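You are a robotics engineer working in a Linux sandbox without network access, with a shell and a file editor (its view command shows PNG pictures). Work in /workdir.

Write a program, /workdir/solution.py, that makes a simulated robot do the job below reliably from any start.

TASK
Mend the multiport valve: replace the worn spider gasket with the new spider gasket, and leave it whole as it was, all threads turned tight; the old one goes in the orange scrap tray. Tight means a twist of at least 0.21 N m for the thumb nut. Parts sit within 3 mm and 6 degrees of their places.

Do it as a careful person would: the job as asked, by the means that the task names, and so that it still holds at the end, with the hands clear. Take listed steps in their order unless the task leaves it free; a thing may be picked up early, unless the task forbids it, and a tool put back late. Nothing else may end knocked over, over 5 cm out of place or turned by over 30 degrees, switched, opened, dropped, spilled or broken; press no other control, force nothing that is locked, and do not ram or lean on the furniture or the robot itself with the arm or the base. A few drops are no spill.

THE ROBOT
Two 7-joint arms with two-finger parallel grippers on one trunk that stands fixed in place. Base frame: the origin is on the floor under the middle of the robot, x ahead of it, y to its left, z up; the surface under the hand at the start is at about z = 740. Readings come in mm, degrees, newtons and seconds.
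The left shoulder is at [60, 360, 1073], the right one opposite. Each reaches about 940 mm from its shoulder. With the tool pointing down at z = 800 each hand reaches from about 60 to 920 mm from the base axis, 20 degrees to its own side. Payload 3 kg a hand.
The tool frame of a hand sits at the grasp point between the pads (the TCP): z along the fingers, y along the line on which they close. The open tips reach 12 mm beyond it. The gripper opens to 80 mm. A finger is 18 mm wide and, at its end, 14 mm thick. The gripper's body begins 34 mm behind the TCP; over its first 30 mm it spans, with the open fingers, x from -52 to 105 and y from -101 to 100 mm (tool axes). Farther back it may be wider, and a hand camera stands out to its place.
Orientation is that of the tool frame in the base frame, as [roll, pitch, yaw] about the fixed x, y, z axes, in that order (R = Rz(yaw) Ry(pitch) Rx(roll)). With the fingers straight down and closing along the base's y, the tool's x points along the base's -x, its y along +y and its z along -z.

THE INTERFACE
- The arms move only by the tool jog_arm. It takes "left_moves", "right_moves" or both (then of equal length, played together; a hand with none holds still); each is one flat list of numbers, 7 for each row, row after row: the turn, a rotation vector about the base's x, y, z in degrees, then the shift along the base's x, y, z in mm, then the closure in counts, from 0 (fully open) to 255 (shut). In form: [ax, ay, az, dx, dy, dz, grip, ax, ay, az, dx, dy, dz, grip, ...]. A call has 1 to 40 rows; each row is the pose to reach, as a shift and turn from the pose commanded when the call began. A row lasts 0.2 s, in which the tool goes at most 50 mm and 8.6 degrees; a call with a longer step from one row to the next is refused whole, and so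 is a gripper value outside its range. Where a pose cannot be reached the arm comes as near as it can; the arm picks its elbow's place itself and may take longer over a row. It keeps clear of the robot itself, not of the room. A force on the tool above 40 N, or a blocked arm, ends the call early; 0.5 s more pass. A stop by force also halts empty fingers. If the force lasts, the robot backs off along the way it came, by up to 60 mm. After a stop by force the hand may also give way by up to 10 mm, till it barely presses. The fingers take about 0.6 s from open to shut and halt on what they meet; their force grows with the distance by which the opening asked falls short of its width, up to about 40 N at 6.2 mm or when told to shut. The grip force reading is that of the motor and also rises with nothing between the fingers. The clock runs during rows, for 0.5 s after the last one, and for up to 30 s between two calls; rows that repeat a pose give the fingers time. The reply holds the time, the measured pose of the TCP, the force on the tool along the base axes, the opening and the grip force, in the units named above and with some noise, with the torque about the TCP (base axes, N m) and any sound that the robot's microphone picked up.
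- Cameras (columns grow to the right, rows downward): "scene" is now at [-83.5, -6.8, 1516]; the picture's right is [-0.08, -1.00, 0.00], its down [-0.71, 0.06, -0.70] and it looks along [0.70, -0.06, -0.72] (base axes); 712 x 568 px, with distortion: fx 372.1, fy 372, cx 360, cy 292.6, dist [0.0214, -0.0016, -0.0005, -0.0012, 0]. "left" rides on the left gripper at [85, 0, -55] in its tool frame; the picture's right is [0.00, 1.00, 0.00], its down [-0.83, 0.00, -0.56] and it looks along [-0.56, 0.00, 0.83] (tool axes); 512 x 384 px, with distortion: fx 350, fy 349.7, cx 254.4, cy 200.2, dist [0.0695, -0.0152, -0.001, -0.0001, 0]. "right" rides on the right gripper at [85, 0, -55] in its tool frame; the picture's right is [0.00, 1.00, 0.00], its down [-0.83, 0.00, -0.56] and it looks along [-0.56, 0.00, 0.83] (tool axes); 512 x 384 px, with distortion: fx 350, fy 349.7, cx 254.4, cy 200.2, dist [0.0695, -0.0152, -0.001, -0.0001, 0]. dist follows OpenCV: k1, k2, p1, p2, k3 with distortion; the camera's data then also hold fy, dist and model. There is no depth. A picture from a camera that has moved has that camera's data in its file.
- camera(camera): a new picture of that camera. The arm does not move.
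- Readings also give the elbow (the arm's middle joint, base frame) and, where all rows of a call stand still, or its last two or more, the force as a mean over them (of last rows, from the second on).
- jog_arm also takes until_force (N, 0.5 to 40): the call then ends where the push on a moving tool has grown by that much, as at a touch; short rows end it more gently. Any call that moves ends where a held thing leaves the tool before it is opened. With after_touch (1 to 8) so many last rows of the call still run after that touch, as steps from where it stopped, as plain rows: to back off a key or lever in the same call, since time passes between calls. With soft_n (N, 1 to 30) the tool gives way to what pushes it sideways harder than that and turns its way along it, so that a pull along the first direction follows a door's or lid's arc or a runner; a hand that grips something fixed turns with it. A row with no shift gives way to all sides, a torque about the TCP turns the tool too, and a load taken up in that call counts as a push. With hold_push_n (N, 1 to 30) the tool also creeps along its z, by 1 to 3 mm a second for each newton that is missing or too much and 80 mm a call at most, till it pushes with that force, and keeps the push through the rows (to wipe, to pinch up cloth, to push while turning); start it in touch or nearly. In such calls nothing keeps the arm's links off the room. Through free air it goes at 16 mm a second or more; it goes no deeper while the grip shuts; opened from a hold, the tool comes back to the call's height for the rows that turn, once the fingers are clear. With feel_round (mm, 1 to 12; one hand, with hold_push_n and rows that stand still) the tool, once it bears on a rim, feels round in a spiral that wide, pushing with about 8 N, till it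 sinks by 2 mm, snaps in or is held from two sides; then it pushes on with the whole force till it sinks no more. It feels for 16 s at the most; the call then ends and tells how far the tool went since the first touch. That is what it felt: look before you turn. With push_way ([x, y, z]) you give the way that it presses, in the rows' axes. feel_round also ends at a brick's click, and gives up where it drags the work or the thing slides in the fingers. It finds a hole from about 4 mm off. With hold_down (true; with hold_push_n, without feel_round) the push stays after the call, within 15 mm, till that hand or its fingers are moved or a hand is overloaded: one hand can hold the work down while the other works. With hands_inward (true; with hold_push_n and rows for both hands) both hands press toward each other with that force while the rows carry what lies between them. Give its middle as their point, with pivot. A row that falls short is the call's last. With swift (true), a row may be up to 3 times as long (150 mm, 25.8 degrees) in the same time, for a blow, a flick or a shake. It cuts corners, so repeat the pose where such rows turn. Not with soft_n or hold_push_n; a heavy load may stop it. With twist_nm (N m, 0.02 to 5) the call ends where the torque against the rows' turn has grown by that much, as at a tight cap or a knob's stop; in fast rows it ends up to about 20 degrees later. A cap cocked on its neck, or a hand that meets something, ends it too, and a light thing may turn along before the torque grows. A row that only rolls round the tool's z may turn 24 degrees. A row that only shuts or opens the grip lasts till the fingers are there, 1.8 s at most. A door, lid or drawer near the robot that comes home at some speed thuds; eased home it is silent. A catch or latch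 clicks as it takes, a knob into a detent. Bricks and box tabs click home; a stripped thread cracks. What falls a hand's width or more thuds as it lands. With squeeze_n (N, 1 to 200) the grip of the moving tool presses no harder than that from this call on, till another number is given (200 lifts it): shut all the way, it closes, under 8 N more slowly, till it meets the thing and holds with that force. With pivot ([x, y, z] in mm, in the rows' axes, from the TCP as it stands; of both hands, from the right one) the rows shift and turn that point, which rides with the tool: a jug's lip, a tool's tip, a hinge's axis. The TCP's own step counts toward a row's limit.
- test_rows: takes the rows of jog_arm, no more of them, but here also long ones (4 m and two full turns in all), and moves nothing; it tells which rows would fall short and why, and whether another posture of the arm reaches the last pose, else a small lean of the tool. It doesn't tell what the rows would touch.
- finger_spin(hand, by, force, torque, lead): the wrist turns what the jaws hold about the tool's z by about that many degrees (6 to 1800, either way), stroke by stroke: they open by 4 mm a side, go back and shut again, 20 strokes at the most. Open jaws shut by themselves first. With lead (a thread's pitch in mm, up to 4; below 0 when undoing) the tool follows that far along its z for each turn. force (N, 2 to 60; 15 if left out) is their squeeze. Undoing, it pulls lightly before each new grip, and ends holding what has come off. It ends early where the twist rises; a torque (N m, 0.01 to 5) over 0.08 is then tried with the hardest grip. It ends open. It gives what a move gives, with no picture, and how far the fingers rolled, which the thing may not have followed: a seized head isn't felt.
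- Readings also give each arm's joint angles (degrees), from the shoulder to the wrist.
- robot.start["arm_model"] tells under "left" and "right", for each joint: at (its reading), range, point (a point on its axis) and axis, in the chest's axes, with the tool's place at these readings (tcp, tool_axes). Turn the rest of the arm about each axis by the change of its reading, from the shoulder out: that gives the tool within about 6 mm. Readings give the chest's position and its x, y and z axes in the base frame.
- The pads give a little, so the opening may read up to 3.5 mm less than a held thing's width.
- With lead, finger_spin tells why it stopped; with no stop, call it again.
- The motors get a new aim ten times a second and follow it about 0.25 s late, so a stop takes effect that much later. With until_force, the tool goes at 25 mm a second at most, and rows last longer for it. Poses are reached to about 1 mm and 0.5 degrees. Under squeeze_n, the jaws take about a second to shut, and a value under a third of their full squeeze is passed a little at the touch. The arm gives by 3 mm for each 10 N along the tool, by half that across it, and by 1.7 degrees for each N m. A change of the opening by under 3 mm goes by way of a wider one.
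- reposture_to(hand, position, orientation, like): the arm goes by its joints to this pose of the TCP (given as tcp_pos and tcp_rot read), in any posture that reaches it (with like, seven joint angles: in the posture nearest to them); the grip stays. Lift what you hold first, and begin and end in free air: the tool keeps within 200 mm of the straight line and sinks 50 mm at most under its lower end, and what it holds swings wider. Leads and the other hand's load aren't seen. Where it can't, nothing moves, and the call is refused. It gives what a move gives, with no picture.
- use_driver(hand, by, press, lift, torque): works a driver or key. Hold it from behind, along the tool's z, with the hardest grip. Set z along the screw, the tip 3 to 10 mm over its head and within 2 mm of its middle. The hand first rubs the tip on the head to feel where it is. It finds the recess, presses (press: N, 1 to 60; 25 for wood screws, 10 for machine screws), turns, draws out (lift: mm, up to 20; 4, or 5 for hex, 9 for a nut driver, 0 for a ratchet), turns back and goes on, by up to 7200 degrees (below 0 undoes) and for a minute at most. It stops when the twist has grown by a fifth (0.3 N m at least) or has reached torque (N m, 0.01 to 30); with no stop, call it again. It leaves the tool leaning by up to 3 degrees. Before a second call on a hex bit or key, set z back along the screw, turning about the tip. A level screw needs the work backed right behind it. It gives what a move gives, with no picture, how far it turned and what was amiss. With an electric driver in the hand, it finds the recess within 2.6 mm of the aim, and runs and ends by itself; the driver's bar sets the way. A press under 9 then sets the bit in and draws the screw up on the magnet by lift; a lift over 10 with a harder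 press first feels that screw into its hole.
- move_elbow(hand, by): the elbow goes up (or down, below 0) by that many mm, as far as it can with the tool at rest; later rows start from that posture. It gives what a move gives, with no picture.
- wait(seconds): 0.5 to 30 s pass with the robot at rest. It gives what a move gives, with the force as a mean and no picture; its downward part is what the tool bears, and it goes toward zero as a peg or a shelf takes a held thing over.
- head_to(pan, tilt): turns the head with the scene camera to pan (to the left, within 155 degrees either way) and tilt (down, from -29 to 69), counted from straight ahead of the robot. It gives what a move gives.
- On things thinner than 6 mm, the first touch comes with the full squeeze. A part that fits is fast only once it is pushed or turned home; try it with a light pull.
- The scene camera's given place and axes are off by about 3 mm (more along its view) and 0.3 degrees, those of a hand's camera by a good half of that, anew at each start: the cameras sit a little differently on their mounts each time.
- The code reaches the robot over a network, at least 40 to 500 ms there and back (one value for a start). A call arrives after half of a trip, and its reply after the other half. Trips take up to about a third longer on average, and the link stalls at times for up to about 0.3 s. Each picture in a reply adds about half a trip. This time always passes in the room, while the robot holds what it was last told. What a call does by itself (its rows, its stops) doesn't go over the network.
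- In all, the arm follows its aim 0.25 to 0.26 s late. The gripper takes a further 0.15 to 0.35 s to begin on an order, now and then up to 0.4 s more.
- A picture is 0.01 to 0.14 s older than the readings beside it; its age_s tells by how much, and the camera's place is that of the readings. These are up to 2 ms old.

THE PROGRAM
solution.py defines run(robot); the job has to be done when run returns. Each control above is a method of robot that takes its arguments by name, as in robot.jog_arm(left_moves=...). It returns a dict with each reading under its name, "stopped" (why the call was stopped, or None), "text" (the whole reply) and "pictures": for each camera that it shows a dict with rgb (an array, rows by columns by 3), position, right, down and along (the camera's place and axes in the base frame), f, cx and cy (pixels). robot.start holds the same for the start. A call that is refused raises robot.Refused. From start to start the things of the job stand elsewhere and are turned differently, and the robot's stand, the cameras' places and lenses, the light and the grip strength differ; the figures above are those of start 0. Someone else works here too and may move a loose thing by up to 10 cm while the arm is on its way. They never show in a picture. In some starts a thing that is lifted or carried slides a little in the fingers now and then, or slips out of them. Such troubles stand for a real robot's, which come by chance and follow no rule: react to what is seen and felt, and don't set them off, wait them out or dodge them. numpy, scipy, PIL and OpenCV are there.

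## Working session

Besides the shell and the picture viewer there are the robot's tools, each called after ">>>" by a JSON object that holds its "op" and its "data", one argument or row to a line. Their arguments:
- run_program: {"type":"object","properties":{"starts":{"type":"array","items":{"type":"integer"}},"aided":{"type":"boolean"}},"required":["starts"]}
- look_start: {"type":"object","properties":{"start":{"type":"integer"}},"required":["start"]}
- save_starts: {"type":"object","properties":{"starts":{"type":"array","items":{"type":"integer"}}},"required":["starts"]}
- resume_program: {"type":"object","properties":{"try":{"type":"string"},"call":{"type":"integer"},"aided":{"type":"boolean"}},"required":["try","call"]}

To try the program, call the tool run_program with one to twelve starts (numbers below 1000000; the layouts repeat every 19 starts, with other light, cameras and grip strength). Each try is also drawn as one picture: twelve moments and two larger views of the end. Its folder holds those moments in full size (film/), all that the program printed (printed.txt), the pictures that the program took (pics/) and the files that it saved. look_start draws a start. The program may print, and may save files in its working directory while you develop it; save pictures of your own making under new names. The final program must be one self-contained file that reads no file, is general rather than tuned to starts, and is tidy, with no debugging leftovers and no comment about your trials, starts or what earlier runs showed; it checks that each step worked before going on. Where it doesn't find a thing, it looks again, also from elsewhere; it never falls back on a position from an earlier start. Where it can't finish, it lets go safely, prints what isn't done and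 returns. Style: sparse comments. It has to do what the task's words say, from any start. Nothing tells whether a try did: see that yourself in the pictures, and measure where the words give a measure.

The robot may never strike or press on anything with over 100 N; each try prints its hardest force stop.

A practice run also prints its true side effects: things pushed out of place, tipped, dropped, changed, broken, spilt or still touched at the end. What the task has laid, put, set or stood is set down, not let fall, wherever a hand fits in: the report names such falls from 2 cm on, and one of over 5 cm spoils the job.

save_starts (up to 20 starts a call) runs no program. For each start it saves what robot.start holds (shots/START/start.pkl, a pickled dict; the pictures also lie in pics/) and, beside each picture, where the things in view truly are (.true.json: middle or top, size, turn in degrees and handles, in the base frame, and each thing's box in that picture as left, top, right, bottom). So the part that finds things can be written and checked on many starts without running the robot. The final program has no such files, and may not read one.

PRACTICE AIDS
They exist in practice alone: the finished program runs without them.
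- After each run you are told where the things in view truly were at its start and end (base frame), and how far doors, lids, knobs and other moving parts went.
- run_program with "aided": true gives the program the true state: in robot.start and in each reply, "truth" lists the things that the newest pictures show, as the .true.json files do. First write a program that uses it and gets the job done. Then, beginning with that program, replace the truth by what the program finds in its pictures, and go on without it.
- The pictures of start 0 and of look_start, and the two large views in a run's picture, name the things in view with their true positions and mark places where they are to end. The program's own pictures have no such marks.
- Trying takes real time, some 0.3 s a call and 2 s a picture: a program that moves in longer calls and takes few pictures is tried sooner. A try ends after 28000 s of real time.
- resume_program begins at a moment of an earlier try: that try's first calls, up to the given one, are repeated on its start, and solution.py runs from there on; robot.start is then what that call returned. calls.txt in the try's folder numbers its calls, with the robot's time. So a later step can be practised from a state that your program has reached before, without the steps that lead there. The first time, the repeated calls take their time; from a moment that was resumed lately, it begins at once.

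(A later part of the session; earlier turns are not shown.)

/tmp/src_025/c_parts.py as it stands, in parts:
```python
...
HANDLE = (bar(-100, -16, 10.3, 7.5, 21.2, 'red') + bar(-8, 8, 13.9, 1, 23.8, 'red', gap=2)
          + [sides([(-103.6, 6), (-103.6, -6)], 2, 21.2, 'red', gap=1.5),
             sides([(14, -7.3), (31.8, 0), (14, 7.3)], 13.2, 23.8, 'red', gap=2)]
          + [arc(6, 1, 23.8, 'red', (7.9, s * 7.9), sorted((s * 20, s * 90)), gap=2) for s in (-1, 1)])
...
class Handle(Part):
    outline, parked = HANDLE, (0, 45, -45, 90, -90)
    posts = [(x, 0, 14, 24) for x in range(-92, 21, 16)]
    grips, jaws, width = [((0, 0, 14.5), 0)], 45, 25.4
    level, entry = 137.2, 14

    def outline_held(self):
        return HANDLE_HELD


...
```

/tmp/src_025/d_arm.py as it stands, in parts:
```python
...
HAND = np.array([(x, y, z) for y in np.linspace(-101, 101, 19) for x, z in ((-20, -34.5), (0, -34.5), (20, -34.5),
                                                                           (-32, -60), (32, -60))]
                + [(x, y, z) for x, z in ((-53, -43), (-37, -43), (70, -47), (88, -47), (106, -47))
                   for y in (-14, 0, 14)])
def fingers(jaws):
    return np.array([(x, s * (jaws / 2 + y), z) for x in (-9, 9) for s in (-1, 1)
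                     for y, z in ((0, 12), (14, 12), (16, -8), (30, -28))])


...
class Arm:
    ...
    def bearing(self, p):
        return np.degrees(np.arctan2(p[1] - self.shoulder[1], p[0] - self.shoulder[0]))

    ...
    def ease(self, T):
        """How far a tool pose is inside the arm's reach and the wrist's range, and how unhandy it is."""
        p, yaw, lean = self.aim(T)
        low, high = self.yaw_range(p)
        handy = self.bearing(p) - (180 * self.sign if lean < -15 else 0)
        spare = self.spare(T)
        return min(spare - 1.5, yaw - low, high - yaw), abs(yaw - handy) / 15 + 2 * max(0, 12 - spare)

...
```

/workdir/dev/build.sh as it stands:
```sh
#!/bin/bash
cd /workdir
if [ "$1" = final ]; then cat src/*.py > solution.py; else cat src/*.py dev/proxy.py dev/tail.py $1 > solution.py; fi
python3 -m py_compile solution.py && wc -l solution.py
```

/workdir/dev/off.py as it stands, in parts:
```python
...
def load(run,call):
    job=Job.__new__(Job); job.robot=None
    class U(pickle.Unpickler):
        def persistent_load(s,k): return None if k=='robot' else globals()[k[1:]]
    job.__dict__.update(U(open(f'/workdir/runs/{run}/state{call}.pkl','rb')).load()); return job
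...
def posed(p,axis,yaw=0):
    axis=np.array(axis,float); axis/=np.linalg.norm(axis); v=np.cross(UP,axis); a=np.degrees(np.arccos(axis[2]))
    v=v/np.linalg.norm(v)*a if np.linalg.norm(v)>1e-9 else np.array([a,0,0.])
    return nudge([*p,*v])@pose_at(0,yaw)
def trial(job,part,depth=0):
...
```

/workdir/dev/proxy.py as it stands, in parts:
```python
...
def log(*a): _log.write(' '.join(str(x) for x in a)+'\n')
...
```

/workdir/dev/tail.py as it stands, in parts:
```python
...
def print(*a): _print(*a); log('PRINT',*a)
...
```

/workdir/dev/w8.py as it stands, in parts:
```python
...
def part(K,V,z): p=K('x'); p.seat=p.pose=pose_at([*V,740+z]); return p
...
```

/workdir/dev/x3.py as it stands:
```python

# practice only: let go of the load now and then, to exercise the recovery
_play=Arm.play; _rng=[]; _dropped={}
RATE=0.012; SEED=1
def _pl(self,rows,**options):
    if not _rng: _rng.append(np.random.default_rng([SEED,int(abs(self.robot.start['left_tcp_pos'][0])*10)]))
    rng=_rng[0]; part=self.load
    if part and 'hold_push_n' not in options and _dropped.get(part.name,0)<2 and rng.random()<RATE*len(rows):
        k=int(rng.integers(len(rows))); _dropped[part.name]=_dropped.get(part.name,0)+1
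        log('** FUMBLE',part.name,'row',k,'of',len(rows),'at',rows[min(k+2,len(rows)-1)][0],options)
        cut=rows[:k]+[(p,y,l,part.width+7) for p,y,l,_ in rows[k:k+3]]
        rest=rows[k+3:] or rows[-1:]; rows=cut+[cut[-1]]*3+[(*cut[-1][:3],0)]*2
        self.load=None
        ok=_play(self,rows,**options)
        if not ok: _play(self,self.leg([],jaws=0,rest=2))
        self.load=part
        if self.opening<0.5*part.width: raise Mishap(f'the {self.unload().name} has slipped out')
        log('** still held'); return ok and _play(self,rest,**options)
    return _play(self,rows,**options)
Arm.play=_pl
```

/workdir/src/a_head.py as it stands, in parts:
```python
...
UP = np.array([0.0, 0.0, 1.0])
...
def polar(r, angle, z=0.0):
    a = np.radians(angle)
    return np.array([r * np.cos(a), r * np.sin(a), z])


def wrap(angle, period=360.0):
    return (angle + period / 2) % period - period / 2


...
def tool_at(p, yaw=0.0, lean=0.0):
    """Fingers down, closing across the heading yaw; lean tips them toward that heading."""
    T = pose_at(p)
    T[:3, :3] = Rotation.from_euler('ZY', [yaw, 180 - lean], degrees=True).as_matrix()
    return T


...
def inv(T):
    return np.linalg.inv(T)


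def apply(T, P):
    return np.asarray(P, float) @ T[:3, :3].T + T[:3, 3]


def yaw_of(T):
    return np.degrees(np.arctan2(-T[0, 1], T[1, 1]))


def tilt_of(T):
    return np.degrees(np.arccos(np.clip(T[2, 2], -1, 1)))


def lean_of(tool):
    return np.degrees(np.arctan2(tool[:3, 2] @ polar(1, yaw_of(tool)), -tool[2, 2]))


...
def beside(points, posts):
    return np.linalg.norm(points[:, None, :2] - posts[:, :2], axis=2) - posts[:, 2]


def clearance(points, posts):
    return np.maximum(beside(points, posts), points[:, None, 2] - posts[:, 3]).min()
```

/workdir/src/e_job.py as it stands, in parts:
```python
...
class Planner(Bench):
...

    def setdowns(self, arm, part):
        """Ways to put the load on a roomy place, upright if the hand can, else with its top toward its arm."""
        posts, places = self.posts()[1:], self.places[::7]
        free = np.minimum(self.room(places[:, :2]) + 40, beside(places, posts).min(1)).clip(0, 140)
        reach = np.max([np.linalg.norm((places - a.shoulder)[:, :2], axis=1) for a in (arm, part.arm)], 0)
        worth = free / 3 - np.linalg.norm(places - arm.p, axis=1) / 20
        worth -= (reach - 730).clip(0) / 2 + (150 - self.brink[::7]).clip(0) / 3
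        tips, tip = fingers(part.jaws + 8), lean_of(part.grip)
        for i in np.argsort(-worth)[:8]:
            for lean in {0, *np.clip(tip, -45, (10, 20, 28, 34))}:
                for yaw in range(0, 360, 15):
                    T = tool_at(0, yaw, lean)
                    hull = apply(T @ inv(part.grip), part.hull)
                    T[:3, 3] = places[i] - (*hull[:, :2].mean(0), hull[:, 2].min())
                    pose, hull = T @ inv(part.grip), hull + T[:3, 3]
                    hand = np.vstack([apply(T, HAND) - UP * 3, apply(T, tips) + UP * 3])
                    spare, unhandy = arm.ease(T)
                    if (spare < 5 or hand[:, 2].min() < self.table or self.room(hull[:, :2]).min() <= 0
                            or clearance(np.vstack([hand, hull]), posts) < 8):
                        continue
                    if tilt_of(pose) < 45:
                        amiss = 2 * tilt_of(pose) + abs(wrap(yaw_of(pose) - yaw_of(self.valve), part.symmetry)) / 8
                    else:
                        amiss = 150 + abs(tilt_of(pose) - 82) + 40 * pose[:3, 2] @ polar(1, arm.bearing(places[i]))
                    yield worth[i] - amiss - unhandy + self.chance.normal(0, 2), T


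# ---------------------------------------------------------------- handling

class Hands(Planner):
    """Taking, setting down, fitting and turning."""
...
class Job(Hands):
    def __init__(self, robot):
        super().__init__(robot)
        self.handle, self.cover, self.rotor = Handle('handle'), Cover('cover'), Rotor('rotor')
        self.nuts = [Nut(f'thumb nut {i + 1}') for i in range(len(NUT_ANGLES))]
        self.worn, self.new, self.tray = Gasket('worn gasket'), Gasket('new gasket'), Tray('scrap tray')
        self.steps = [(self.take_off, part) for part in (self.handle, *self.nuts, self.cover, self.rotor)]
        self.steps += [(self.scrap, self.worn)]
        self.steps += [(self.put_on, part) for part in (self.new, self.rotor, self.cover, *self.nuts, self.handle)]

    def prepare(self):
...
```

```bash
cd /workdir && python3 - <<'E'
p='src/e_job.py'; s=open(p).read()
s=s.replace('''        self.steps = [(self.take_off, part) for part in (self.handle, *self.nuts, self.cover, self.rotor)]
        self.steps += [(self.scrap, self.worn)]
        self.steps += [(self.put_on, part) for part in (self.new, self.rotor, self.cover, *self.nuts, self.handle)]
''','''        above = [self.handle, *self.nuts, self.cover, self.rotor]
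        self.steps = [(self.take_off, part) for part in above] + [(self.scrap, self.worn)]
        self.steps += [(self.put_on, part) for part in [self.new] + above[::-1]]
''')
open(p,'w').write(s)
E
python3 dev/mock.py 0 2 12 17 5 13 4 7 | cut -c1-330 && python3 -c "
import cv2,numpy as np
cv2.imwrite('dev/m.png',np.vstack([cv2.imread(f'/tmp/plan{n}.png')[40:] for n in (2,12,5,13,4,7)]))"
```

```text
0 [ 680. -110.] right [1, 4, 3] t 786 calls 250 pics 48 minspare 99 plan s 0.2 handle[-10. 240.] thumb [  90. -190.] thumb [ 50. 180.] thumb [  90. -270.] cover[  70. -600.] rotor[ -30. -200.]
2 [ 730. -110.] right [1, 4, 3] t 794 calls 249 pics 48 minspare 99 plan s 0.2 handle[-40. 180.] thumb [ -50. -390.] thumb [ 20. 230.] thumb [ -90. -450.] cover[   0. -240.] rotor[ -30. -560.]
12 [780. -60.] right [1, 4, 3] t 956 calls 318 pics 48 minspare 99 plan s 0.4 handle[-120. -160.] <thumb -30> thumb [-100.  170.] swing 72 thumb [-30. 190.] thumb [  40. -400.] cover[ -40. -500.] rotor[ -40. -650.] <worn  12> <thumb -30> <thumb -30> swing 72
17 [680.  40.] left [1, 4, 3] t 793 calls 250 pics 48 minspare 99 plan s 0.3 handle[ 80. 180.] thumb [140. 240.] thumb [-70. 230.] thumb [ -30. -180.] cover[ 60. 630.] rotor[-80. 570.]
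5 [780.  40.] left [1, 4, 3] t 982 calls 341 pics 48 minspare 99 plan s 0.4 handle[-60. 690.] <thumb -30> thumb [-100. -150.] swing 58 thumb [-110.  520.] thumb [ -40. -460.] cover[-60. 210.] rotor[-20. 590.] <thumb -30> <thumb -30> swing 58
13 [ 780. -110.] right [1, 4, 3] t 943 calls 314 pics 48 minspare 99 plan s 0.2 handle[ -90. -320.] <thumb -30> thumb [-60. 170.] swing 78 thumb [-40. 240.] thumb [-110.  210.] cover[ -10. -560.] rotor[ -30. -200.] <worn  12> <thumb -30> <thumb -30> swing 78
4 [ 780. -110.] right [1, 4, 3] t 946 calls 314 pics 48 minspare 99 plan s 0.2 handle[ -50. -650.] <thumb -30> thumb [ -80. -170.] swing 78 thumb [ 30. 240.] thumb [-100. -350.] cover[   0. -480.] rotor[-80. 200.] <worn  12> <thumb -30> <thumb -30> swing 78
7 [730.  40.] left [1, 4, 3] t 952 calls 314 pics 48 minspare 99 plan s 0.2 handle[-110.  650.] <thumb -30> thumb [100. 240.] swing 78 thumb [ -70. -170.] thumb [   0. -190.] cover[-60. 210.] rotor[ 10. 610.] <thumb -30> <thumb -30> swing 78
```

View /workdir/dev/m.png

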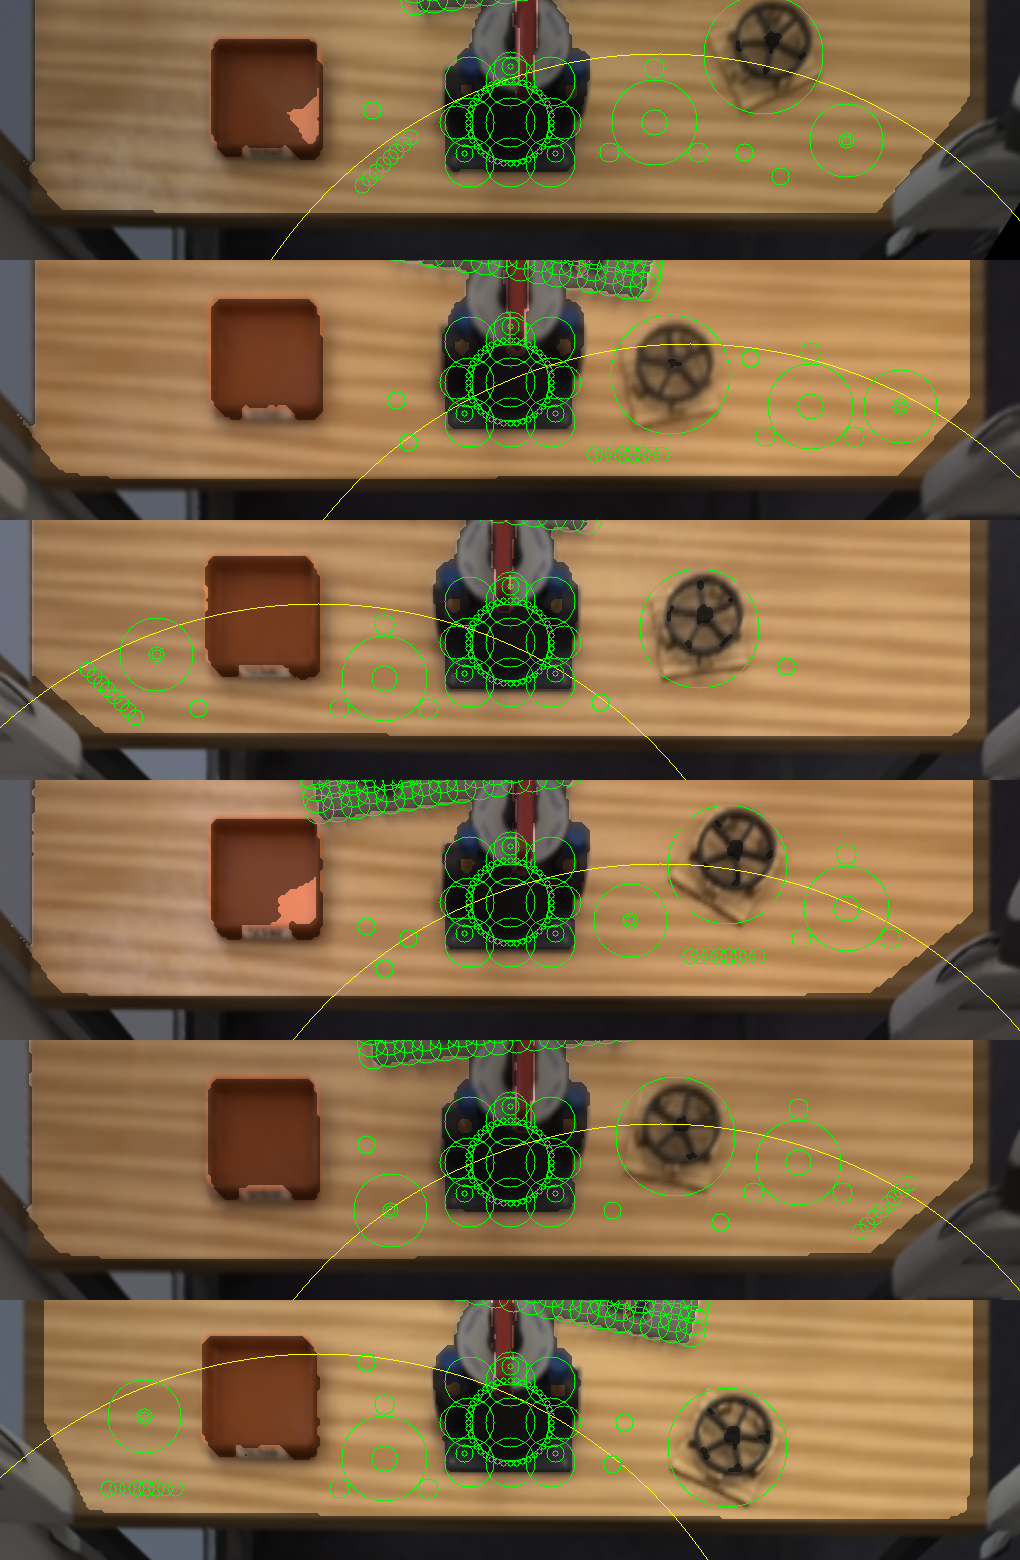

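```bash
cd /workdir && sed -i 's/^RATE=.*/RATE=0.008; SEED=2/' dev/x3.py && dev/build.sh dev/x3.py
```

```text
1581 solution.py
```

>>> {"op": "run_program", "data": {
  "starts": [24,32,2,22],
  "aided": true
}}

```text
start 24: the program ran to its end; ended at 1829 s after 688 calls; force stops 0; side effects: none; picture: runs/026_start24/film.png
truly, at the start (base frame, mm): new spider gasket middle [797.0, -276.0, 763.0], turned -82.0 degrees; valve cover middle [796.0, 40.0, 851.0], turned -90.0 degrees; valve handle middle [744.0, 40.0, 887.0], turned -90.0 degrees; thumb nut middle [872.0, 40.0, 853.0], turned -90.0 degrees; thumb nut middle [727.0, 115.0, 853.0], turned -90.0 degrees; thumb nut middle [727.0, -35.0, 853.0], turned -90.0 degrees; scrap top [800.0, 440.0, 744.0], turned -90.0 degrees
truly, at the end (base frame, mm): valve cover middle [797.0, 40.0, 851.0], turned -90.0 degrees; valve handle middle [745.0, 39.0, 888.0], turned -90.0 degrees; thumb nut middle [872.0, 40.0, 853.0], turned -5.0 degrees; thumb nut middle [727.0, 115.0, 853.0], turned 109.0 degrees; thumb nut middle [727.0, -35.0, 853.0], turned 38.0 degrees; worn spider gasket middle [800.0, 439.0, 747.0], turned -18.0 degrees; scrap top [800.0, 440.0, 744.0], turned -90.0 degrees
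Trouble: the handle has slipped out.
Trouble: the thumb nut 3 has slipped out.
Trouble: the thumb nut 3 has slipped out.
Trouble: the rotor has slipped out.
Trouble: the rotor has slipped out.
Trouble: the cover has slipped out.
Trouble: the thumb nut 3 has slipped out.
Trouble: the thumb nut 2 has slipped out.

start 32: the program ran to its end; ended at 440 s after 122 calls; force stops 0; side effects: none; picture: runs/026_start32/film.png
truly, at the start (base frame, mm): new spider gasket middle [837.0, -473.0, 763.0], turned -122.0 degrees; valve cover middle [796.0, -110.0, 851.0], turned -90.0 degrees; valve handle middle [744.0, -110.0, 887.0], turned -90.0 degrees; thumb nut middle [872.0, -110.0, 853.0], turned -90.0 degrees; thumb nut middle [727.0, -35.0, 853.0], turned -90.0 degrees; thumb nut middle [727.0, -186.0, 853.0], turned -90.0 degrees; scrap top [800.0, 290.0, 744.0], turned -90.0 degrees; orange scrap tray middle [800.0, 290.0, 752.0], turned -90.0 degrees
truly, at the end (base frame, mm): new spider gasket middle [837.0, -473.0, 763.0], turned -122.0 degrees; valve rotor middle [780.0, -110.0, 849.0], turned -90.0 degrees; valve cover middle [796.0, -110.0, 851.0], turned -90.0 degrees; valve handle middle [680.0, -465.0, 752.0], turned 0.0 degrees; thumb nut middle [916.0, -143.0, 753.0], turned 33.0 degrees; thumb nut middle [727.0, -35.0, 853.0], turned -90.0 degrees; thumb nut middle [727.0, -186.0, 853.0], turned -90.0 degrees; scrap top [800.0, 290.0, 744.0], turned -90.0 degrees
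Trouble: the thumb nut 1 has slipped out.
Trouble: the hands cannot get at the thumb nut 1.
Trouble: the hands cannot get at the thumb nut 1.
Trouble: the hands cannot get at the thumb nut 1.
Trouble: the hands cannot get at the thumb nut 1.
Trouble: the hands cannot get at the thumb nut 1.
Trouble: the hands cannot get at the thumb nut 1.
Trouble: the hands cannot get at the thumb nut 1.
Stopped: the trouble keeps coming back. Not done: take off the thumb nut 1, take off the thumb nut 2, take off the thumb nut 3, take off the cover, take off the rotor, scrap the worn gasket, put on the new gasket, put on the rotor, put on the cover, put on the thumb nut 3, put on the thumb nut 2, put on the thumb nut 1, put on the handle.

start 2: the program ran to its end; ended at 1458 s after 503 calls; force stops 0; side effects: none; picture: runs/026_start2/film.png
truly, at the start (base frame, mm): new spider gasket middle [840.0, -533.0, 763.0], turned -65.0 degrees; valve cover middle [746.0, -110.0, 851.0], turned -90.0 degrees; valve handle middle [694.0, -110.0, 887.0], turned -90.0 degrees; thumb nut middle [822.0, -110.0, 853.0], turned -90.0 degrees; thumb nut middle [677.0, -35.0, 853.0], turned -90.0 degrees; thumb nut middle [677.0, -186.0, 853.0], turned -90.0 degrees; scrap top [750.0, 290.0, 744.0], turned -90.0 degrees
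truly, at the end (base frame, mm): valve cover middle [747.0, -111.0, 851.0], turned -90.0 degrees; valve handle middle [694.0, -111.0, 888.0], turned -88.0 degrees; thumb nut middle [822.0, -110.0, 853.0], turned 106.0 degrees; thumb nut middle [677.0, -35.0, 853.0], turned 117.0 degrees; thumb nut middle [677.0, -186.0, 853.0], turned 66.0 degrees; worn spider gasket middle [750.0, 288.0, 747.0], turned -90.0 degrees; scrap top [750.0, 290.0, 744.0], turned -90.0 degrees
Trouble: the thumb nut 3 has slipped out.
Trouble: the new gasket has slipped out.
Trouble: the fingers have missed the rotor.
Trouble: the cover has slipped out.
Trouble: the thumb nut 1 has slipped out.
Trouble: the thumb nut 1 has slipped out.

start 22: the program ran to its end; ended at 2144 s after 760 calls; force stops 0; side effects: mv handle on the floor; picture: runs/026_start22/film.png
truly, at the start (base frame, mm): new spider gasket middle [662.0, -486.0, 763.0], turned -82.0 degrees; valve cover middle [696.0, -110.0, 851.0], turned -90.0 degrees; valve handle middle [644.0, -110.0, 887.0], turned -90.0 degrees; thumb nut middle [772.0, -110.0, 853.0], turned -90.0 degrees; thumb nut middle [627.0, -35.0, 853.0], turned -90.0 degrees; thumb nut middle [627.0, -186.0, 853.0], turned -90.0 degrees; scrap top [700.0, 290.0, 744.0], turned -90.0 degrees; orange scrap tray middle [700.0, 290.0, 752.0], turned -90.0 degrees
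truly, at the end (base frame, mm): valve rotor middle [680.0, -112.0, 849.0], turned -90.0 degrees; valve cover middle [697.0, -111.0, 851.0], turned -90.0 degrees; valve handle middle [302.0, -24.0, 12.0], turned 168.0 degrees; thumb nut middle [772.0, -110.0, 853.0], turned 156.0 degrees; thumb nut middle [627.0, -35.0, 853.0], turned 148.0 degrees; thumb nut middle [627.0, -186.0, 853.0], turned 103.0 degrees; worn spider gasket middle [700.0, 303.0, 747.0], turned -91.0 degrees; scrap top [701.0, 304.0, 744.0], turned -90.0 degrees
Trouble: the thumb nut 2 has slipped out.
Trouble: the worn gasket has slipped out.
Trouble: the fingers have missed the worn gasket.
Trouble: the new gasket has slipped out.
Trouble: the new gasket has slipped out.
Trouble: the new gasket cannot be stood up.
Trouble: the thumb nut 2 has slipped out.
Trouble: the handle has slipped out.
Trouble: the hands cannot get at the handle.
Trouble: the hands cannot get at the handle.
Trouble: the hands cannot get at the handle.
Trouble: the hands cannot get at the handle.
Trouble: the fingers have missed the handle.
Trouble: the hands cannot get at the handle.
Trouble: the hands cannot get at the handle.
Stopped: the trouble keeps coming back. Not done: put on the handle.
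```

```bash
cd /workdir; cat > dev/ev.sh <<'E'
#!/bin/bash
grep -v '^#\|^     >>\|   pair' /workdir/runs/$1/log.txt | grep "MISHAP\|DROP\|FUMBLE\|found\|option\|RECOV\|still held${2:+\|$2}" | sed 's/np.float64//g;s/array//g;s/\(\.[0-9]\)[0-9]\{4,\}\(e-[0-9]*\)\?/\1/g;s/  */ /g' | uniq | cut -c1-190
E
chmod +x dev/ev.sh; for s in 24 2 22; do echo "=== $s"; dev/ev.sh 026_start$s; done; echo; dev/ev.sh 026_start32 | head -8
```

```text
=== 24
** FUMBLE handle row 33 of 42 at [753.06 656.57 810. ] {}
!! MISHAP in set_down the handle has slipped out
-- found handle [757.44 642.64 739.92] yaw 22.6 tilt 1.2 axis [0.01 0.02 1. ] | est-true [ 0.29 -0.92 0.44] dyaw -0.4 true [724.0, 630.0, 752.0] yaw 23.0 tilt 0
!! MISHAP in set_down the thumb nut 3 has slipped out
-- found thumb nut 3 [ 736.03 -409.21 748.75] yaw -7.6 tilt 73.2 axis [ 0.93 -0.24 0.29] | est-true [ 0.8 -0.21 0.66] dyaw -8.6 true [751.0, -413.0, 753.0] yaw 151.0 tilt 75
-- option right (-39, (([ 758.29, -414.86, 755.69]), (163.4), (13.1)), (-59.9))
-- option right (11, (([ 751.93, -531.57, 767.25]), (150.0), (-44.9)), False)
-- found thumb nut 3 [ 746.68 -529.45 739.13] yaw -16.1 tilt 1.1 axis [-0. 0.02 1. ] | est-true [ 0.64 -0.12 -0.87] dyaw -0.1 true [746.0, -529.0, 757.0] yaw 104.0 tilt 0
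** FUMBLE thumb nut 3 row 1 of 17 at [ 743.73 -489.83 790. ] {}
!! MISHAP in set_down the thumb nut 3 has slipped out
-- found thumb nut 3 [ 747.74 -529.83 739.68] yaw -22.3 tilt 1.2 axis [-0.02 0.01 1. ] | est-true [ 0.46 -0.61 -0.32] dyaw -6.3 true [747.0, -529.0, 757.0] yaw 104.0 tilt 0
-- found new gasket [780.21 39.88 799.39] yaw -0.6 tilt 0.6 axis [-0.01 0.01 1. ] | est-true [ 0.18 -0.09 -1.11] dyaw -0.6 true [780.0, 40.0, 804.0] yaw 72.0 tilt 0
** FUMBLE rotor row 21 of 37 at [759.51 242.73 910. ] {}
!! MISHAP in seat the rotor has slipped out
-- found rotor [845.4 261.68 750.2 ] yaw -6.5 tilt 10.0 axis [0.17 0.03 0.98] | est-true [ 0.6 -1.08 -0.44] dyaw -0.5 true [852.0, 264.0, 792.0] yaw -6.0 tilt 10
-- option left (0, (([858.93, 264.02, 828. ]), (-36.2), (8.1)), (15.0))
-- option left (2, (([750.36, 609.33, 819.19]), (-30.0), (15.0)), False)
-- found rotor [749.57 609.59 739.49] yaw 4.7 tilt 0.6 axis [-0. -0.01 1. ] | est-true [ 0.46 -0.82 -0.51] dyaw -0.3 true [749.0, 610.0, 782.0] yaw 5.0 tilt 0
** FUMBLE rotor row 32 of 38 at [780.35 39.35 950. ] {}
!! MISHAP in seat the rotor has slipped out
-- found rotor [779.7 38.72 806.95] yaw 4.3 tilt 0.3 axis [-0. 0. 1.] | est-true [ 0.58 -0.12 -0.05] dyaw 0.3 true [779.0, 39.0, 849.0] yaw 4.0 tilt 0
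-- option left (8, (([779.46, 39.03, 885.95]), (34.2), (0.0)), (7.0))
-- option left (-4, (([750.36, 609.33, 819.19]), (30.0), (7.0)), False)
-- found rotor [753.18 607.95 739.38] yaw -0.8 tilt 0.6 axis [-0. -0.01 1. ] | est-true [ 0.97 -1.46 -0.63] dyaw 0.2 true [752.0, 609.0, 782.0] yaw -1.0 tilt 0
** FUMBLE cover row 1 of 26 at [721.16 243.27 855. ] {}
!! MISHAP in seat the cover has slipped out
-- found cover [718.61 247.53 740.24] yaw 0.1 tilt 0.3 axis [-0. -0.01 1. ] | est-true [-0.4 -0.58 0.74] dyaw 0.1 true [735.0, 248.0, 763.0] yaw 0.0 tilt 0
** FUMBLE thumb nut 3 row 21 of 29 at [728.51 -65.72 900. ] {}
!! MISHAP in seat the thumb nut 3 has slipped out
-- found thumb nut 3 [729.79 -98.54 740.95] yaw 40.4 tilt 0.8 axis [ 0.01 -0. 1. ] | est-true [ 0.02 -0.62 0.95] dyaw 2.4 true [730.0, -98.0, 757.0] yaw 158.0 tilt 0
-- option right (-1, (([729.79, -98.54, 764.19]), (40.4), (15.0)), (15.0))
-- option right (26, (([ 740.36, -520.67, 764.19]), (-30.0), (15.0)), False)
-- found thumb nut 3 [ 741.55 -520.98 739.93] yaw -44.7 tilt 0.8 axis [-0. 0.01 1. ] | est-true [ 0.49 0.24 -0.08] dyaw -11.7 true [741.0, -521.0, 757.0] yaw 87.0 tilt 0
!! MISHAP in seat the thumb nut 2 has slipped out
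-- found thumb nut 2 [712.37 171.37 740.57] yaw -69.2 tilt 1.7 axis [-0.03 0. 1. ] | est-true [ 0.87 -0.55 0.56] dyaw 13.8 true [711.0, 172.0, 757.0] yaw 247.0 tilt 0
=== 2
** FUMBLE thumb nut 3 row 10 of 25 at [ 665.5 -339.44 820. ] {}
!! MISHAP in set_down the thumb nut 3 has slipped out
-- found thumb nut 3 [ 667.73 -279.62 740.07] yaw 8.6 tilt 1.2 axis [-0.02 -0. 1. ] | est-true [-0.63 0.36 0.06] dyaw -13.4 true [668.0, -280.0, 757.0] yaw 202.0 tilt 0
** FUMBLE cover row 5 of 15 at [ 728.61 -350.3 786.6 ] {'until_force': 3.5}
** still held
** FUMBLE new gasket row 1 of 5 at [ 703.12 -129.22 848.67] {'until_force': 6}
!! MISHAP in seat the new gasket has slipped out
-- found new gasket [ 729.18 -109.65 800.32] yaw -144.0 tilt 0.1 axis [-0. 0. 1.] | est-true [-0.82 -0.64 -0.18] dyaw -0.0 true [730.0, -109.0, 804.0] yaw 72.0 tilt 0
-- found new gasket [ 728.58 -110.36 800.59] yaw -0.3 tilt 0.1 axis [0. 0. 1.] | est-true [-1.42 -0.35 0.09] dyaw -0.3 true [730.0, -110.0, 804.0] yaw 72.0 tilt 0
!! MISHAP in take the fingers have missed the rotor
-- found rotor [ 696.57 -679.88 740.34] yaw 0.2 tilt 0.2 axis [0. 0. 1.] | est-true [-1.34 0.27 0.34] dyaw 0.2 true [698.0, -680.0, 782.0] yaw 0.0 tilt 0
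** FUMBLE cover row 7 of 29 at [ 729.4 -110. 902.86] {'until_force': 5}
!! MISHAP in sink the cover has slipped out
-- found cover [ 728.78 -110.46 828.23] yaw 0.1 tilt 0.1 axis [0. 0. 1.] | est-true [-1.17 -0.42 0.7 ] dyaw 0.1 true [746.0, -110.0, 851.0] yaw 0.0 tilt 0
** FUMBLE thumb nut 1 row 3 of 4 at [ 677.82 -500.07 784.44] {'until_force': 15}
!! MISHAP in take the thumb nut 1 has slipped out
-- found thumb nut 1 [ 687.57 -472. 746.58] yaw -62.6 tilt 67.3 axis [ 0.14 -0.91 0.39] | est-true [-1.07 -0.5 0.15] dyaw 2.4 true [691.0, -487.0, 753.0] yaw 235.0 tilt 74
-- option right (-33, (([ 690.91, -493.88, 755.86]), (103.0), (6.9)), (-59.9))
-- option right (4, (([ 690.88, -360.67, 767.35]), (165.0), (-44.9)), False)
** FUMBLE thumb nut 1 row 9 of 25 at [ 690.89 -427.27 790. ] {}
!! MISHAP in lay the thumb nut 1 has slipped out
-- found thumb nut 1 [ 696.5 -509.84 754.37] yaw -65.3 tilt 87.5 axis [-0.41 0.91 0.04] | est-true [-0.54 -0.39 1.13] dyaw 1.7 true [690.0, -494.0, 754.0] yaw -67.0 tilt 90
-- option right (-26, (([ 686.55, -488.03, 756.94]), (114.7), (-42.5)), (45.0))
-- option right (12, (([ 689.05, -360.05, 767.06]), (-15.0), (34.0)), False)
-- found thumb nut 1 [ 687.2 -358.97 739.96] yaw 149.9 tilt 1.1 axis [-0.01 0.01 1. ] | est-true [-1.05 0.25 -0.04] dyaw -1.1 true [688.0, -359.0, 757.0] yaw 211.0 tilt 0
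=== 22
** FUMBLE thumb nut 2 row 17 of 21 at [730.23 70.61 814.4 ] {}
!! MISHAP in set_down the thumb nut 2 has slipped out
-- found thumb nut 2 [709.1 49.9 739.59] yaw -105.1 tilt 0.4 axis [ 0. -0. 1.] | est-true [ 1.18 -0.19 -0.41] dyaw -9.1 true [708.0, 50.0, 757.0] yaw 204.0 tilt 0
** FUMBLE worn gasket row 22 of 29 at [673.56 290.11 810. ] {}
!! MISHAP in set_down the worn gasket has slipped out
-- found worn gasket [699.02 223.16 760.27] yaw 143.0 tilt 14.1 axis [0. 0.24 0.97] | est-true [1.04 0.02 0.67] dyaw -1.0 true [698.0, 224.0, 763.0] yaw 0.0 tilt 15
-- option left (-1, (([709.02, 255.7 , 764.92]), (72.3), (1.4)), (15.0))
!! MISHAP in rescue the fingers have missed the worn gasket
-- found worn gasket [718.75 293.55 744.49] yaw 145.6 tilt 1.1 axis [ 0.01 -0.01 1. ] | est-true [ 0.8 -0.5 0.99] dyaw 0.6 true [718.0, 294.0, 747.0] yaw 1.0 tilt 0
** FUMBLE new gasket row 2 of 5 at [ 654.09 -129.07 845.36] {'until_force': 6}
!! MISHAP in seat the new gasket has slipped out
-- found new gasket [ 680.58 -109.09 800.85] yaw -144.1 tilt 0.2 axis [-0. -0. 1.] | est-true [-0.42 -0.1 0.35] dyaw -0.1 true [681.0, -109.0, 804.0] yaw 72.0 tilt 0
** FUMBLE new gasket row 9 of 17 at [ 654.3 -281.16 870. ] {}
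!! MISHAP in seat the new gasket has slipped out
-- found new gasket [ 684.6 -264.93 778.42] yaw -141.8 tilt 38.0 axis [ 0.34 -0.51 0.79] | est-true [-0.21 0.27 1.18] dyaw -5.8 true [686.0, -267.0, 780.0] yaw 80.0 tilt 38
-- option right (-18, (([ 666.04, -258.33, 806.57]), (-39.0), (-6.0)), (29.9))
-- option right (-65, (([620.12, 72.22, 797.54]), (-30.0), (7.0)), False)
-- found new gasket [636.06 62.92 753.04] yaw -141.2 tilt 11.7 axis [-0.02 -0.2 0.98] | est-true [-0.02 0.21 0.46] dyaw -0.2 true [636.0, 62.0, 756.0] yaw 75.0 tilt 12
-- option right (-5, (([609.16, 77.87, 768.3 ]), (-34.2), (-5.6)), (7.0))
-- option right None
-- found new gasket [635.3 63.81 753.42] yaw -140.4 tilt 11.6 axis [-0.02 -0.2 0.98] | est-true [0.23 0.11 0.84] dyaw 0.6 true [635.0, 63.0, 756.0] yaw 75.0 tilt 12
-- option right (-3, (([608.2 , 78.45, 768.64]), (-33.5), (-5.5)), (7.0))
-- option right None
-- found new gasket [634.15 62.8 752.9 ] yaw -141.2 tilt 11.3 axis [ 0.01 -0.2 0.98] | est-true [0.17 0.11 0.34] dyaw -0.2 true [634.0, 62.0, 756.0] yaw 75.0 tilt 11
-- option right (-3, (([607.63, 77.74, 768.83]), (-34.2), (-6.7)), (7.0))
-- option right None
-- found new gasket [633.66 63.25 752.7 ] yaw -142.3 tilt 11.5 axis [ 0.02 -0.2 0.98] | est-true [-0.27 0.55 0.13] dyaw -0.3 true [634.0, 62.0, 756.0] yaw 74.0 tilt 12
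-- option right (-2, (([607.67, 78.62, 769.08]), (-35.4), (-7.5)), (7.0))
-- option right None
!! MISHAP in rescue the new gasket cannot be stood up
-- found new gasket [631.29 61.53 740.6 ] yaw -143.7 tilt 0.4 axis [-0.01 0. 1. ] | est-true [-0.73 0.54 0.1 ] dyaw -0.7 true [632.0, 61.0, 744.0] yaw 73.0 tilt 0
-- found new gasket [ 680.27 -109.55 800.82] yaw -0.1 tilt 0.2 axis [-0. -0. 1.] | est-true [0.27 0.44 0.32] dyaw -0.1 true [680.0, -110.0, 804.0] yaw 144.0 tilt 0
** FUMBLE thumb nut 2 row 11 of 32 at [682.95 22.49 880. ] {}
!! MISHAP in seat the thumb nut 2 has slipped out
-- found thumb nut 2 [685.85 26.66 740.39] yaw -24.4 tilt 0.8 axis [-0.01 0. 1. ] | est-true [0.61 0.73 0.39] dyaw -6.4 true [685.0, 26.0, 757.0] yaw 192.0 tilt 0
-- option left (-8, (([685.85, 26.66, 764.4 ]), (-114.4), (15.0)), (15.0))
-- option left (21, (([690.23, 540.61, 764.4 ]), (30.0), (15.0)), False)
-- found thumb nut 2 [692.08 542.98 739.22] yaw 104.9 tilt 2.0 axis [ 0.03 -0.02 1. ] | est-true [ 0.56 0.66 -0.79] dyaw 7.9 true [692.0, 542.0, 757.0] yaw -23.0 tilt 0
** FUMBLE handle row 22 of 29 at [ 680.22 -109.39 930. ] {}
!! MISHAP in seat the handle has slipped out
-- found handle [721.4 223.37 749.46] yaw 2.6 tilt 41.1 axis [-0.07 -0.65 0.75] | est-true [382.63 240.37 743.67] dyaw 104.6 true [302.0, -24.0, 12.0] yaw 258.0 tilt 90
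-- option left None
-- option right None
!! MISHAP in rescue the hands cannot get at the handle
-- found handle [722.63 352.09 757.89] yaw -3.5 tilt 47.4 axis [0.01 0.74 0.68] | est-true [384.73 386.07 753.06] dyaw 98.5 true [302.0, -24.0, 12.0] yaw 258.0 tilt 90
-- option left None
-- option right None
!! MISHAP in rescue the hands cannot get at the handle
-- found handle [761.31 351.61 761.7 ] yaw -6.0 tilt 46.2 axis [0. 0.72 0.69] | est-true [423.45 386.18 756.19] dyaw 96.0 true [302.0, -24.0, 12.0] yaw 258.0 tilt 90
-- option left None
-- option right None
!! MISHAP in rescue the hands cannot get at the handle
-- found handle [767.81 272.17 746.14] yaw -91.8 tilt 48.9 axis [0.75 0.01 0.66] | est-true [475.17 332.24 741.33] dyaw 10.2 true [302.0, -24.0, 12.0] yaw 258.0 tilt 90
-- option left None
-- option right None
!! MISHAP in rescue the hands cannot get at the handle
-- found handle [724.23 225.41 751.48] yaw -0.0 tilt 29.8 axis [-0. -0.5 0.87] | est-true [386.23 243.46 749.91] dyaw 102.0 true [302.0, -24.0, 12.0] yaw 258.0 tilt 90
-- option left (-25, (([724.23, 218.2 , 765.57]), (-0.0), (-0.0)), (7.0))
!! MISHAP in rescue the fingers have missed the handle
-- found handle [722.15 237.64 750.95] yaw -0.5 tilt 43.3 axis [ 0.01 -0.69 0.73] | est-true [384.22 253.43 747.98] dyaw 101.5 true [302.0, -24.0, 12.0] yaw 258.0 tilt 90
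-- option left None
-- option right None
!! MISHAP in rescue the hands cannot get at the handle
-- found handle [725.72 242.03 759.71] yaw -0.6 tilt 53.1 axis [ 0. -0.8 0.6] | est-true [387.77 256.48 755.19] dyaw 101.4 true [302.0, -24.0, 12.0] yaw 258.0 tilt 90
-- option left None
-- option right None
!! MISHAP in rescue the hands cannot get at the handle

** FUMBLE thumb nut 1 row 3 of 44 at [ 845.08 -103.88 920. ] {}
!! MISHAP in set_down the thumb nut 1 has slipped out
-- found thumb nut 1 [ 920.92 -158.25 746.24] yaw -175.2 tilt 70.5 axis [-0.31 0.89 0.33] | est-true [-0.27 -0.09 -1.09] dyaw 1.8 true [916.0, -143.0, 753.0] yaw 123.0 tilt 75
-- option right None
-- option left None
!! MISHAP in rescue the hands cannot get at the thumb nut 1
-- found thumb nut 1 [ 921.11 -158.29 747.66] yaw 139.6 tilt 72.2 axis [-0.32 0.9 0.31] | est-true [-0.32 -0.04 -0.14] dyaw -13.4 true [916.0, -143.0, 753.0] yaw 123.0 tilt 75
-- option right None
```

```bash
cd /workdir && sed -n '/FUMBLE handle/,$p' runs/026_start22/log.txt | grep 'pair\|sightings\|found' | cut -c1-200 | head -40; echo; grep -h -B7 'found handle' runs/026_start24/log.txt runs/023_start6/log.txt | grep 'pair\|sightings' | cut -c1-150; echo; for r in runs/02[3-6]*; do awk '/   pair/{q=$NF; if(q>m)m=q} /-- found/{print $3,$4,m; m=0} /cam camera/{m=0}' $r/log.txt; done | sed 's/\[[^ ]* //;s/\[ //' | awk '{k=$1; v[k]=v[k]" "$NF} END{for(k in v)print k,v[k]}'
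```

```text
-- sightings [ 619. -112.  905.] t5 q0.35; [ 583. -120.  809.] t1 q0.34; [ 584. -102.  810.] t1 q0.33; [ 619. -105.  904.] t16 q0.32; [ 614. -118.  896.] t5 q0.29;
-- sightings [ 899. -293.  754.] t2 q0.29; [ 896. -276.  781.] t1 q0.28; [ 893. -258.  810.] t2 q0.28; [ 891. -237.  837.] t0 q0.26; [ 893. -249.  809.] t0 q0.26;
-- sightings [532. 120. 752.] t2 q0.28; [532. 100. 754.] t5 q0.28; [533.  67. 781.] t5 q0.28; [533.  93. 782.] t1 q0.28; [587.  -1. 775.] t25 q0.25;
-- sightings [717. 206. 775.] t11 q0.44; [716. 216. 752.] t2 q0.43; [691. 205. 778.] t13 q0.41; [721. 211. 770.] t30 q0.41; [705. 200. 791.] t28 q0.40;
   pair [717.05 217.36 750.97] tilt 22 q 0.24
   pair [717.57 222.1  737.4 ] tilt 4 q 0.33
   pair [687.17 204.26 779.97] tilt 18 q 0.16
   pair [723.11 219.02 750.68] tilt 45 q 0.39
   pair [697.46 204.69 775.6 ] tilt 14 q 0.19
-- sightings [626. 249. 781.] t3 q0.58; [627. 259. 756.] t8 q0.54; [625. 237. 808.] t7 q0.50; [683. 211. 765.] t30 q0.47; [683. 198. 795.] t28 q0.47;
   pair [626.93 270.22 763.02] tilt 13 q 0.32
   pair [626.57 259.62 758.82] tilt 10 q 0.21
   pair [624.56 233.04 810.21] tilt 2 q 0.02
   pair [684.76 216.19 756.21] tilt 38 q 0.43
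   pair [682.61 214.24 762.93] tilt 35 q 0.37
   pair [684.63 216.37 755.67] tilt 41 q 0.45
-- found handle [721.4  223.37 749.46] yaw 2.6 tilt 41.1 axis [-0.07 -0.65  0.75]  | est-true [382.63 240.37 743.67] dyaw 104.6 true [302.0, -24.0, 12.0] yaw 258.0 tilt 90
-- sightings [717. 217. 770.] t4 q0.53; [685. 218. 756.] t8 q0.53; [731. 218. 774.] t15 q0.53; [716. 217. 781.] t2 q0.52; [774. 275. 772.] t13 q0.52;
   pair [717.47 217.57 760.35] tilt 4 q 0.35
   pair [687.12 219.64 773.47] tilt 19 q 0.37
   pair [725.29 220.   775.26] tilt 22 q 0.34
   pair [717.61 217.02 764.07] tilt 16 q 0.27
   pair [774.83 274.26 757.14] tilt 9 q 0.33
   pair [730.81 219.32 759.09] tilt 23 q 0.40
   pair [717.96 216.27 754.57] tilt 2 q 0.24
   pair [680.91 217.66 742.38] tilt 11 q 0.38
   pair [731.34 218.48 754.45] tilt 22 q 0.18
   pair [718.58 216.9  776.77] tilt 17 q 0.14
   pair [774.32 282.61 758.73] tilt 11 q 0.34
   pair [731.74 218.04 749.22] tilt 13 q 0.38
   pair [718.45 217.66 757.82] tilt 7 q 0.35
   pair [686.78 219.82 763.2 ] tilt 32 q 0.43
   pair [723.38 217.95 758.22] tilt 9 q 0.33
   pair [716.14 217.12 774.4 ] tilt 12 q 0.12
   pair [774.49 274.44 760.28] tilt 10 q 0.38
   pair [724.7  217.94 758.15] tilt 9 q 0.33
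   pair [718.   217.96 767.38] tilt 11 q 0.34
   pair [693.2  218.23 757.33] tilt 13 q 0.40
   pair [732.22 220.81 763.25] tilt 14 q 0.34
   pair [717.61 217.82 765.81] tilt 5 q 0.39

   pair [724.35 628.93 752.46] tilt 2 q 0.82
   pair [724.35 628.92 752.47] tilt 2 q 0.82
   pair [724.34 628.92 752.48] tilt 2 q 0.82
   pair [724.35 628.93 752.46] tilt 2 q 0.82
   pair [724.29 629.08 752.44] tilt 1 q 0.83
   pair [724.35 628.92 752.48] tilt 2 q 0.82
   pair [715.47 248.82 748.98] tilt 3 q 0.86
   pair [715.47 248.82 748.98] tilt 3 q 0.86
   pair [715.47 248.82 748.97] tilt 3 q 0.86
   pair [715.47 248.82 748.97] tilt 3 q 0.86
   pair [715.47 248.82 748.97] tilt 3 q 0.86
   pair [715.46 248.82 748.98] tilt 3 q 0.86

rotor  0.94 0.94 0.93 0.89 0.88 0.94 0.92 0.91 0.92 0.89
new  0.85 0.67 0.87 0.85 0.86 0.62 0.95 0.96 0.93 0.96 0.93 0.84 0.81
thumb  0.95 0.60 1.00 0.93 1.00 1.00 0.99 0.74 0.76 0.99 0.76 0.80 0.89 0.93 1.00 0.75 0.71 1.00 0.48 0.59 0.92 0.98 0.86 0.98 0.84 0.92 0.91 0.91 0.90 0.89 0.93 0.95 0.65 0.57 0.84 0.96 0.86 0.94 0.85 0.82 0.74 0.97 0.68 0.94 0.91 0.71 0.98 0.97 0.62 0.97 0.95 0.67 0.71 0.69 0.73 0.68 0.62 0.64
worn  0.89 0.64 0.64
handle  0.86 0.45 0.52 0.50 0.45 0.52 0.46 0.52 0.83
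cover  0.87 0.87 0.67 0.66 0.76 0.60 0.85
```

```bash
cd /workdir && python3 - <<'E'
p='src/e_job.py'; s=open(p).read()
a=s.index("    def setdowns(self, arm, part):"); b=s.index("\n\n# ---------------------------------------------------------------- handling")
s=s[:a]+'''    def layings(self, arm, part, place):
        """Ways to put the load on a place, upright if the hand can, else with its top toward its arm."""
        posts, tips = self.posts()[1:], fingers(part.jaws + 8)
        for lean in {0, *np.clip(lean_of(part.grip), -45, (10, 20, 28, 34))}:
            for yaw in range(0, 360, 15):
                T = tool_at(0, yaw, lean)
                hull = apply(T @ inv(part.grip), part.hull)
                T[:3, 3] = place - (*hull[:, :2].mean(0), hull[:, 2].min())
                pose, hull = T @ inv(part.grip), hull + T[:3, 3]
                hand = np.vstack([apply(T, HAND) - UP * 3, apply(T, tips) + UP * 3])
                spare, unhandy = arm.ease(T)
                if (spare < 5 or hand[:, 2].min() < self.table or self.room(hull[:, :2]).min() <= 0
                        or clearance(np.vstack([hand, hull]), posts) < 8):
                    continue
                if tilt_of(pose) < 45:
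                    amiss = 2 * tilt_of(pose) + abs(wrap(yaw_of(pose) - yaw_of(self.valve), part.symmetry)) / 8
                else:
                    amiss = 150 + abs(tilt_of(pose) - 82) + 40 * pose[:3, 2] @ polar(1, arm.bearing(place))
                yield self.chance.normal(0, 2) - amiss - unhandy, T

    def setdowns(self, arm, part):
        """Ways to put the load on a roomy place: merit and tool pose."""
        places, options = self.places[::7], []
        free = np.minimum(self.room(places[:, :2]) + 20, beside(places, self.posts()[1:]).min(1)).clip(0, 140)
        reach = np.max([np.linalg.norm((places - a.shoulder)[:, :2], axis=1) for a in (arm, part.arm)], 0)
        worth = free / 3 - np.linalg.norm(places - arm.p, axis=1) / 20
        worth -= (reach - 730).clip(0) / 2 + (150 - self.brink[::7]).clip(0) / 3
        for i in np.argsort(-worth)[:80]:
            options += [(worth[i] + merit, T) for merit, T in self.layings(arm, part, places[i])]
            if len(options) > 400:
                break
        return options
'''+s[b:]
open(p,'w').write(s)
p='src/c_parts.py'; s=open(p).read()
s=s.replace("    outline, parked = HANDLE, (0, 45, -45, 90, -90)\n","    outline, parked, plain = HANDLE, (0, 45, -45, 90, -90), 0.6\n")
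open(p,'w').write(s)
E
grep -n 'CHECKPOINT' runs/026_start22/log.txt | sed -n 8p
cat > dev/w15.py <<'E'
exec(open('/workdir/dev/off.py').read())
call=int(sys.argv[1])
job=load('026_start22',call); p=job.new; p.fitted=False
for t in job.things: print(t.name,t.pose[:3,3])
p.pose=posed([684.6,-264.9,778.4],[.34,-.51,.79],-142); trial(job,p)
p.pose=posed([635.3,63.8,753.4],[-.02,-.2,.98],-140); trial(job,p)
E
python3 dev/w15.py $(grep 'CHECKPOINT 7' runs/026_start22/log.txt | awk '{print $NF}') | sed 's/np.float64//g;s/array//g' | cut -c1-200
```

```text
353:== CHECKPOINT 7 call 215
handle [671.3 130.  740. ]
thumb nut 1 [ 669.9 -288.5  740.4]
thumb nut 2 [719.9  59.9 740.4]
thumb nut 3 [ 610.  -329.8  740.4]
cover [ 750.9 -699.4  740.4]
rotor [ 801.2 -340.4  740.4]
worn gasket [699.3 291.3 745.2]
scrap tray [700.7 292.3 739.2]
new gasket [ 661.4 -485.3  761. ]
 right 20 pickups 0.1 s
     -20 (([ 665.8, -258.6,  806.4]), (-38.34749589573693), (-5.829731066390381)) tip 30
     -24 (([ 665.8, -258.6,  806.4]), (-38.34749589573693), (9.587778158185257)) tip 45
     -29 (([ 665.8, -258.6,  806.4]), (141.65250410426304), (5.829731066390394)) tip -30
 202 setdowns 11.4 s
     -14 (([ 587.8, -627. ,  756.1]), (-45.0), (27.999999999999993)) [ 610.1 -649.3  742.5] yaw -153.0 tilt 2.0 axis [0.02, -0.02, 1.0]
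     -14 (([ 582.8, -633.6,  756.1]), (-30.00000000000003), (27.999999999999996)) [ 610.1 -649.3  742.5] yaw -138.0 tilt 2.0 axis [0.03, -0.02, 1.0]
 right 38 pickups 0.7 s
     -1 (([642.7,  91.7, 772. ]), (76.16675691589171), (-3.528745788926515)) tip -15
     -1 (([607.9,  78. , 768.5]), (-32.47167169995555), (-5.276320989707652)) tip 0
     -9 (([607.9,  78. , 768.5]), (-32.47167169995555), (9.969403738563678)) tip 15
 38 setdowns 4.5 s
     -29 (([ 587.6, -626.8,  752.9]), (135.0), (-15.000000000000002)) [ 610.2 -649.4  740.4] yaw -81.0 tilt 0.0 axis [0.0, 0.0, 1.0]
     -29 (([ 637.9, -665.4,  752.9]), (-30.00000000000003), (-14.999999999999998)) [ 610.2 -649.4  740.4] yaw 114.0 tilt 0.0 axis [-0.0, 0.0, 1.0]
```

```bash
cd /workdir && dev/build.sh
```

```text
1568 solution.py
```

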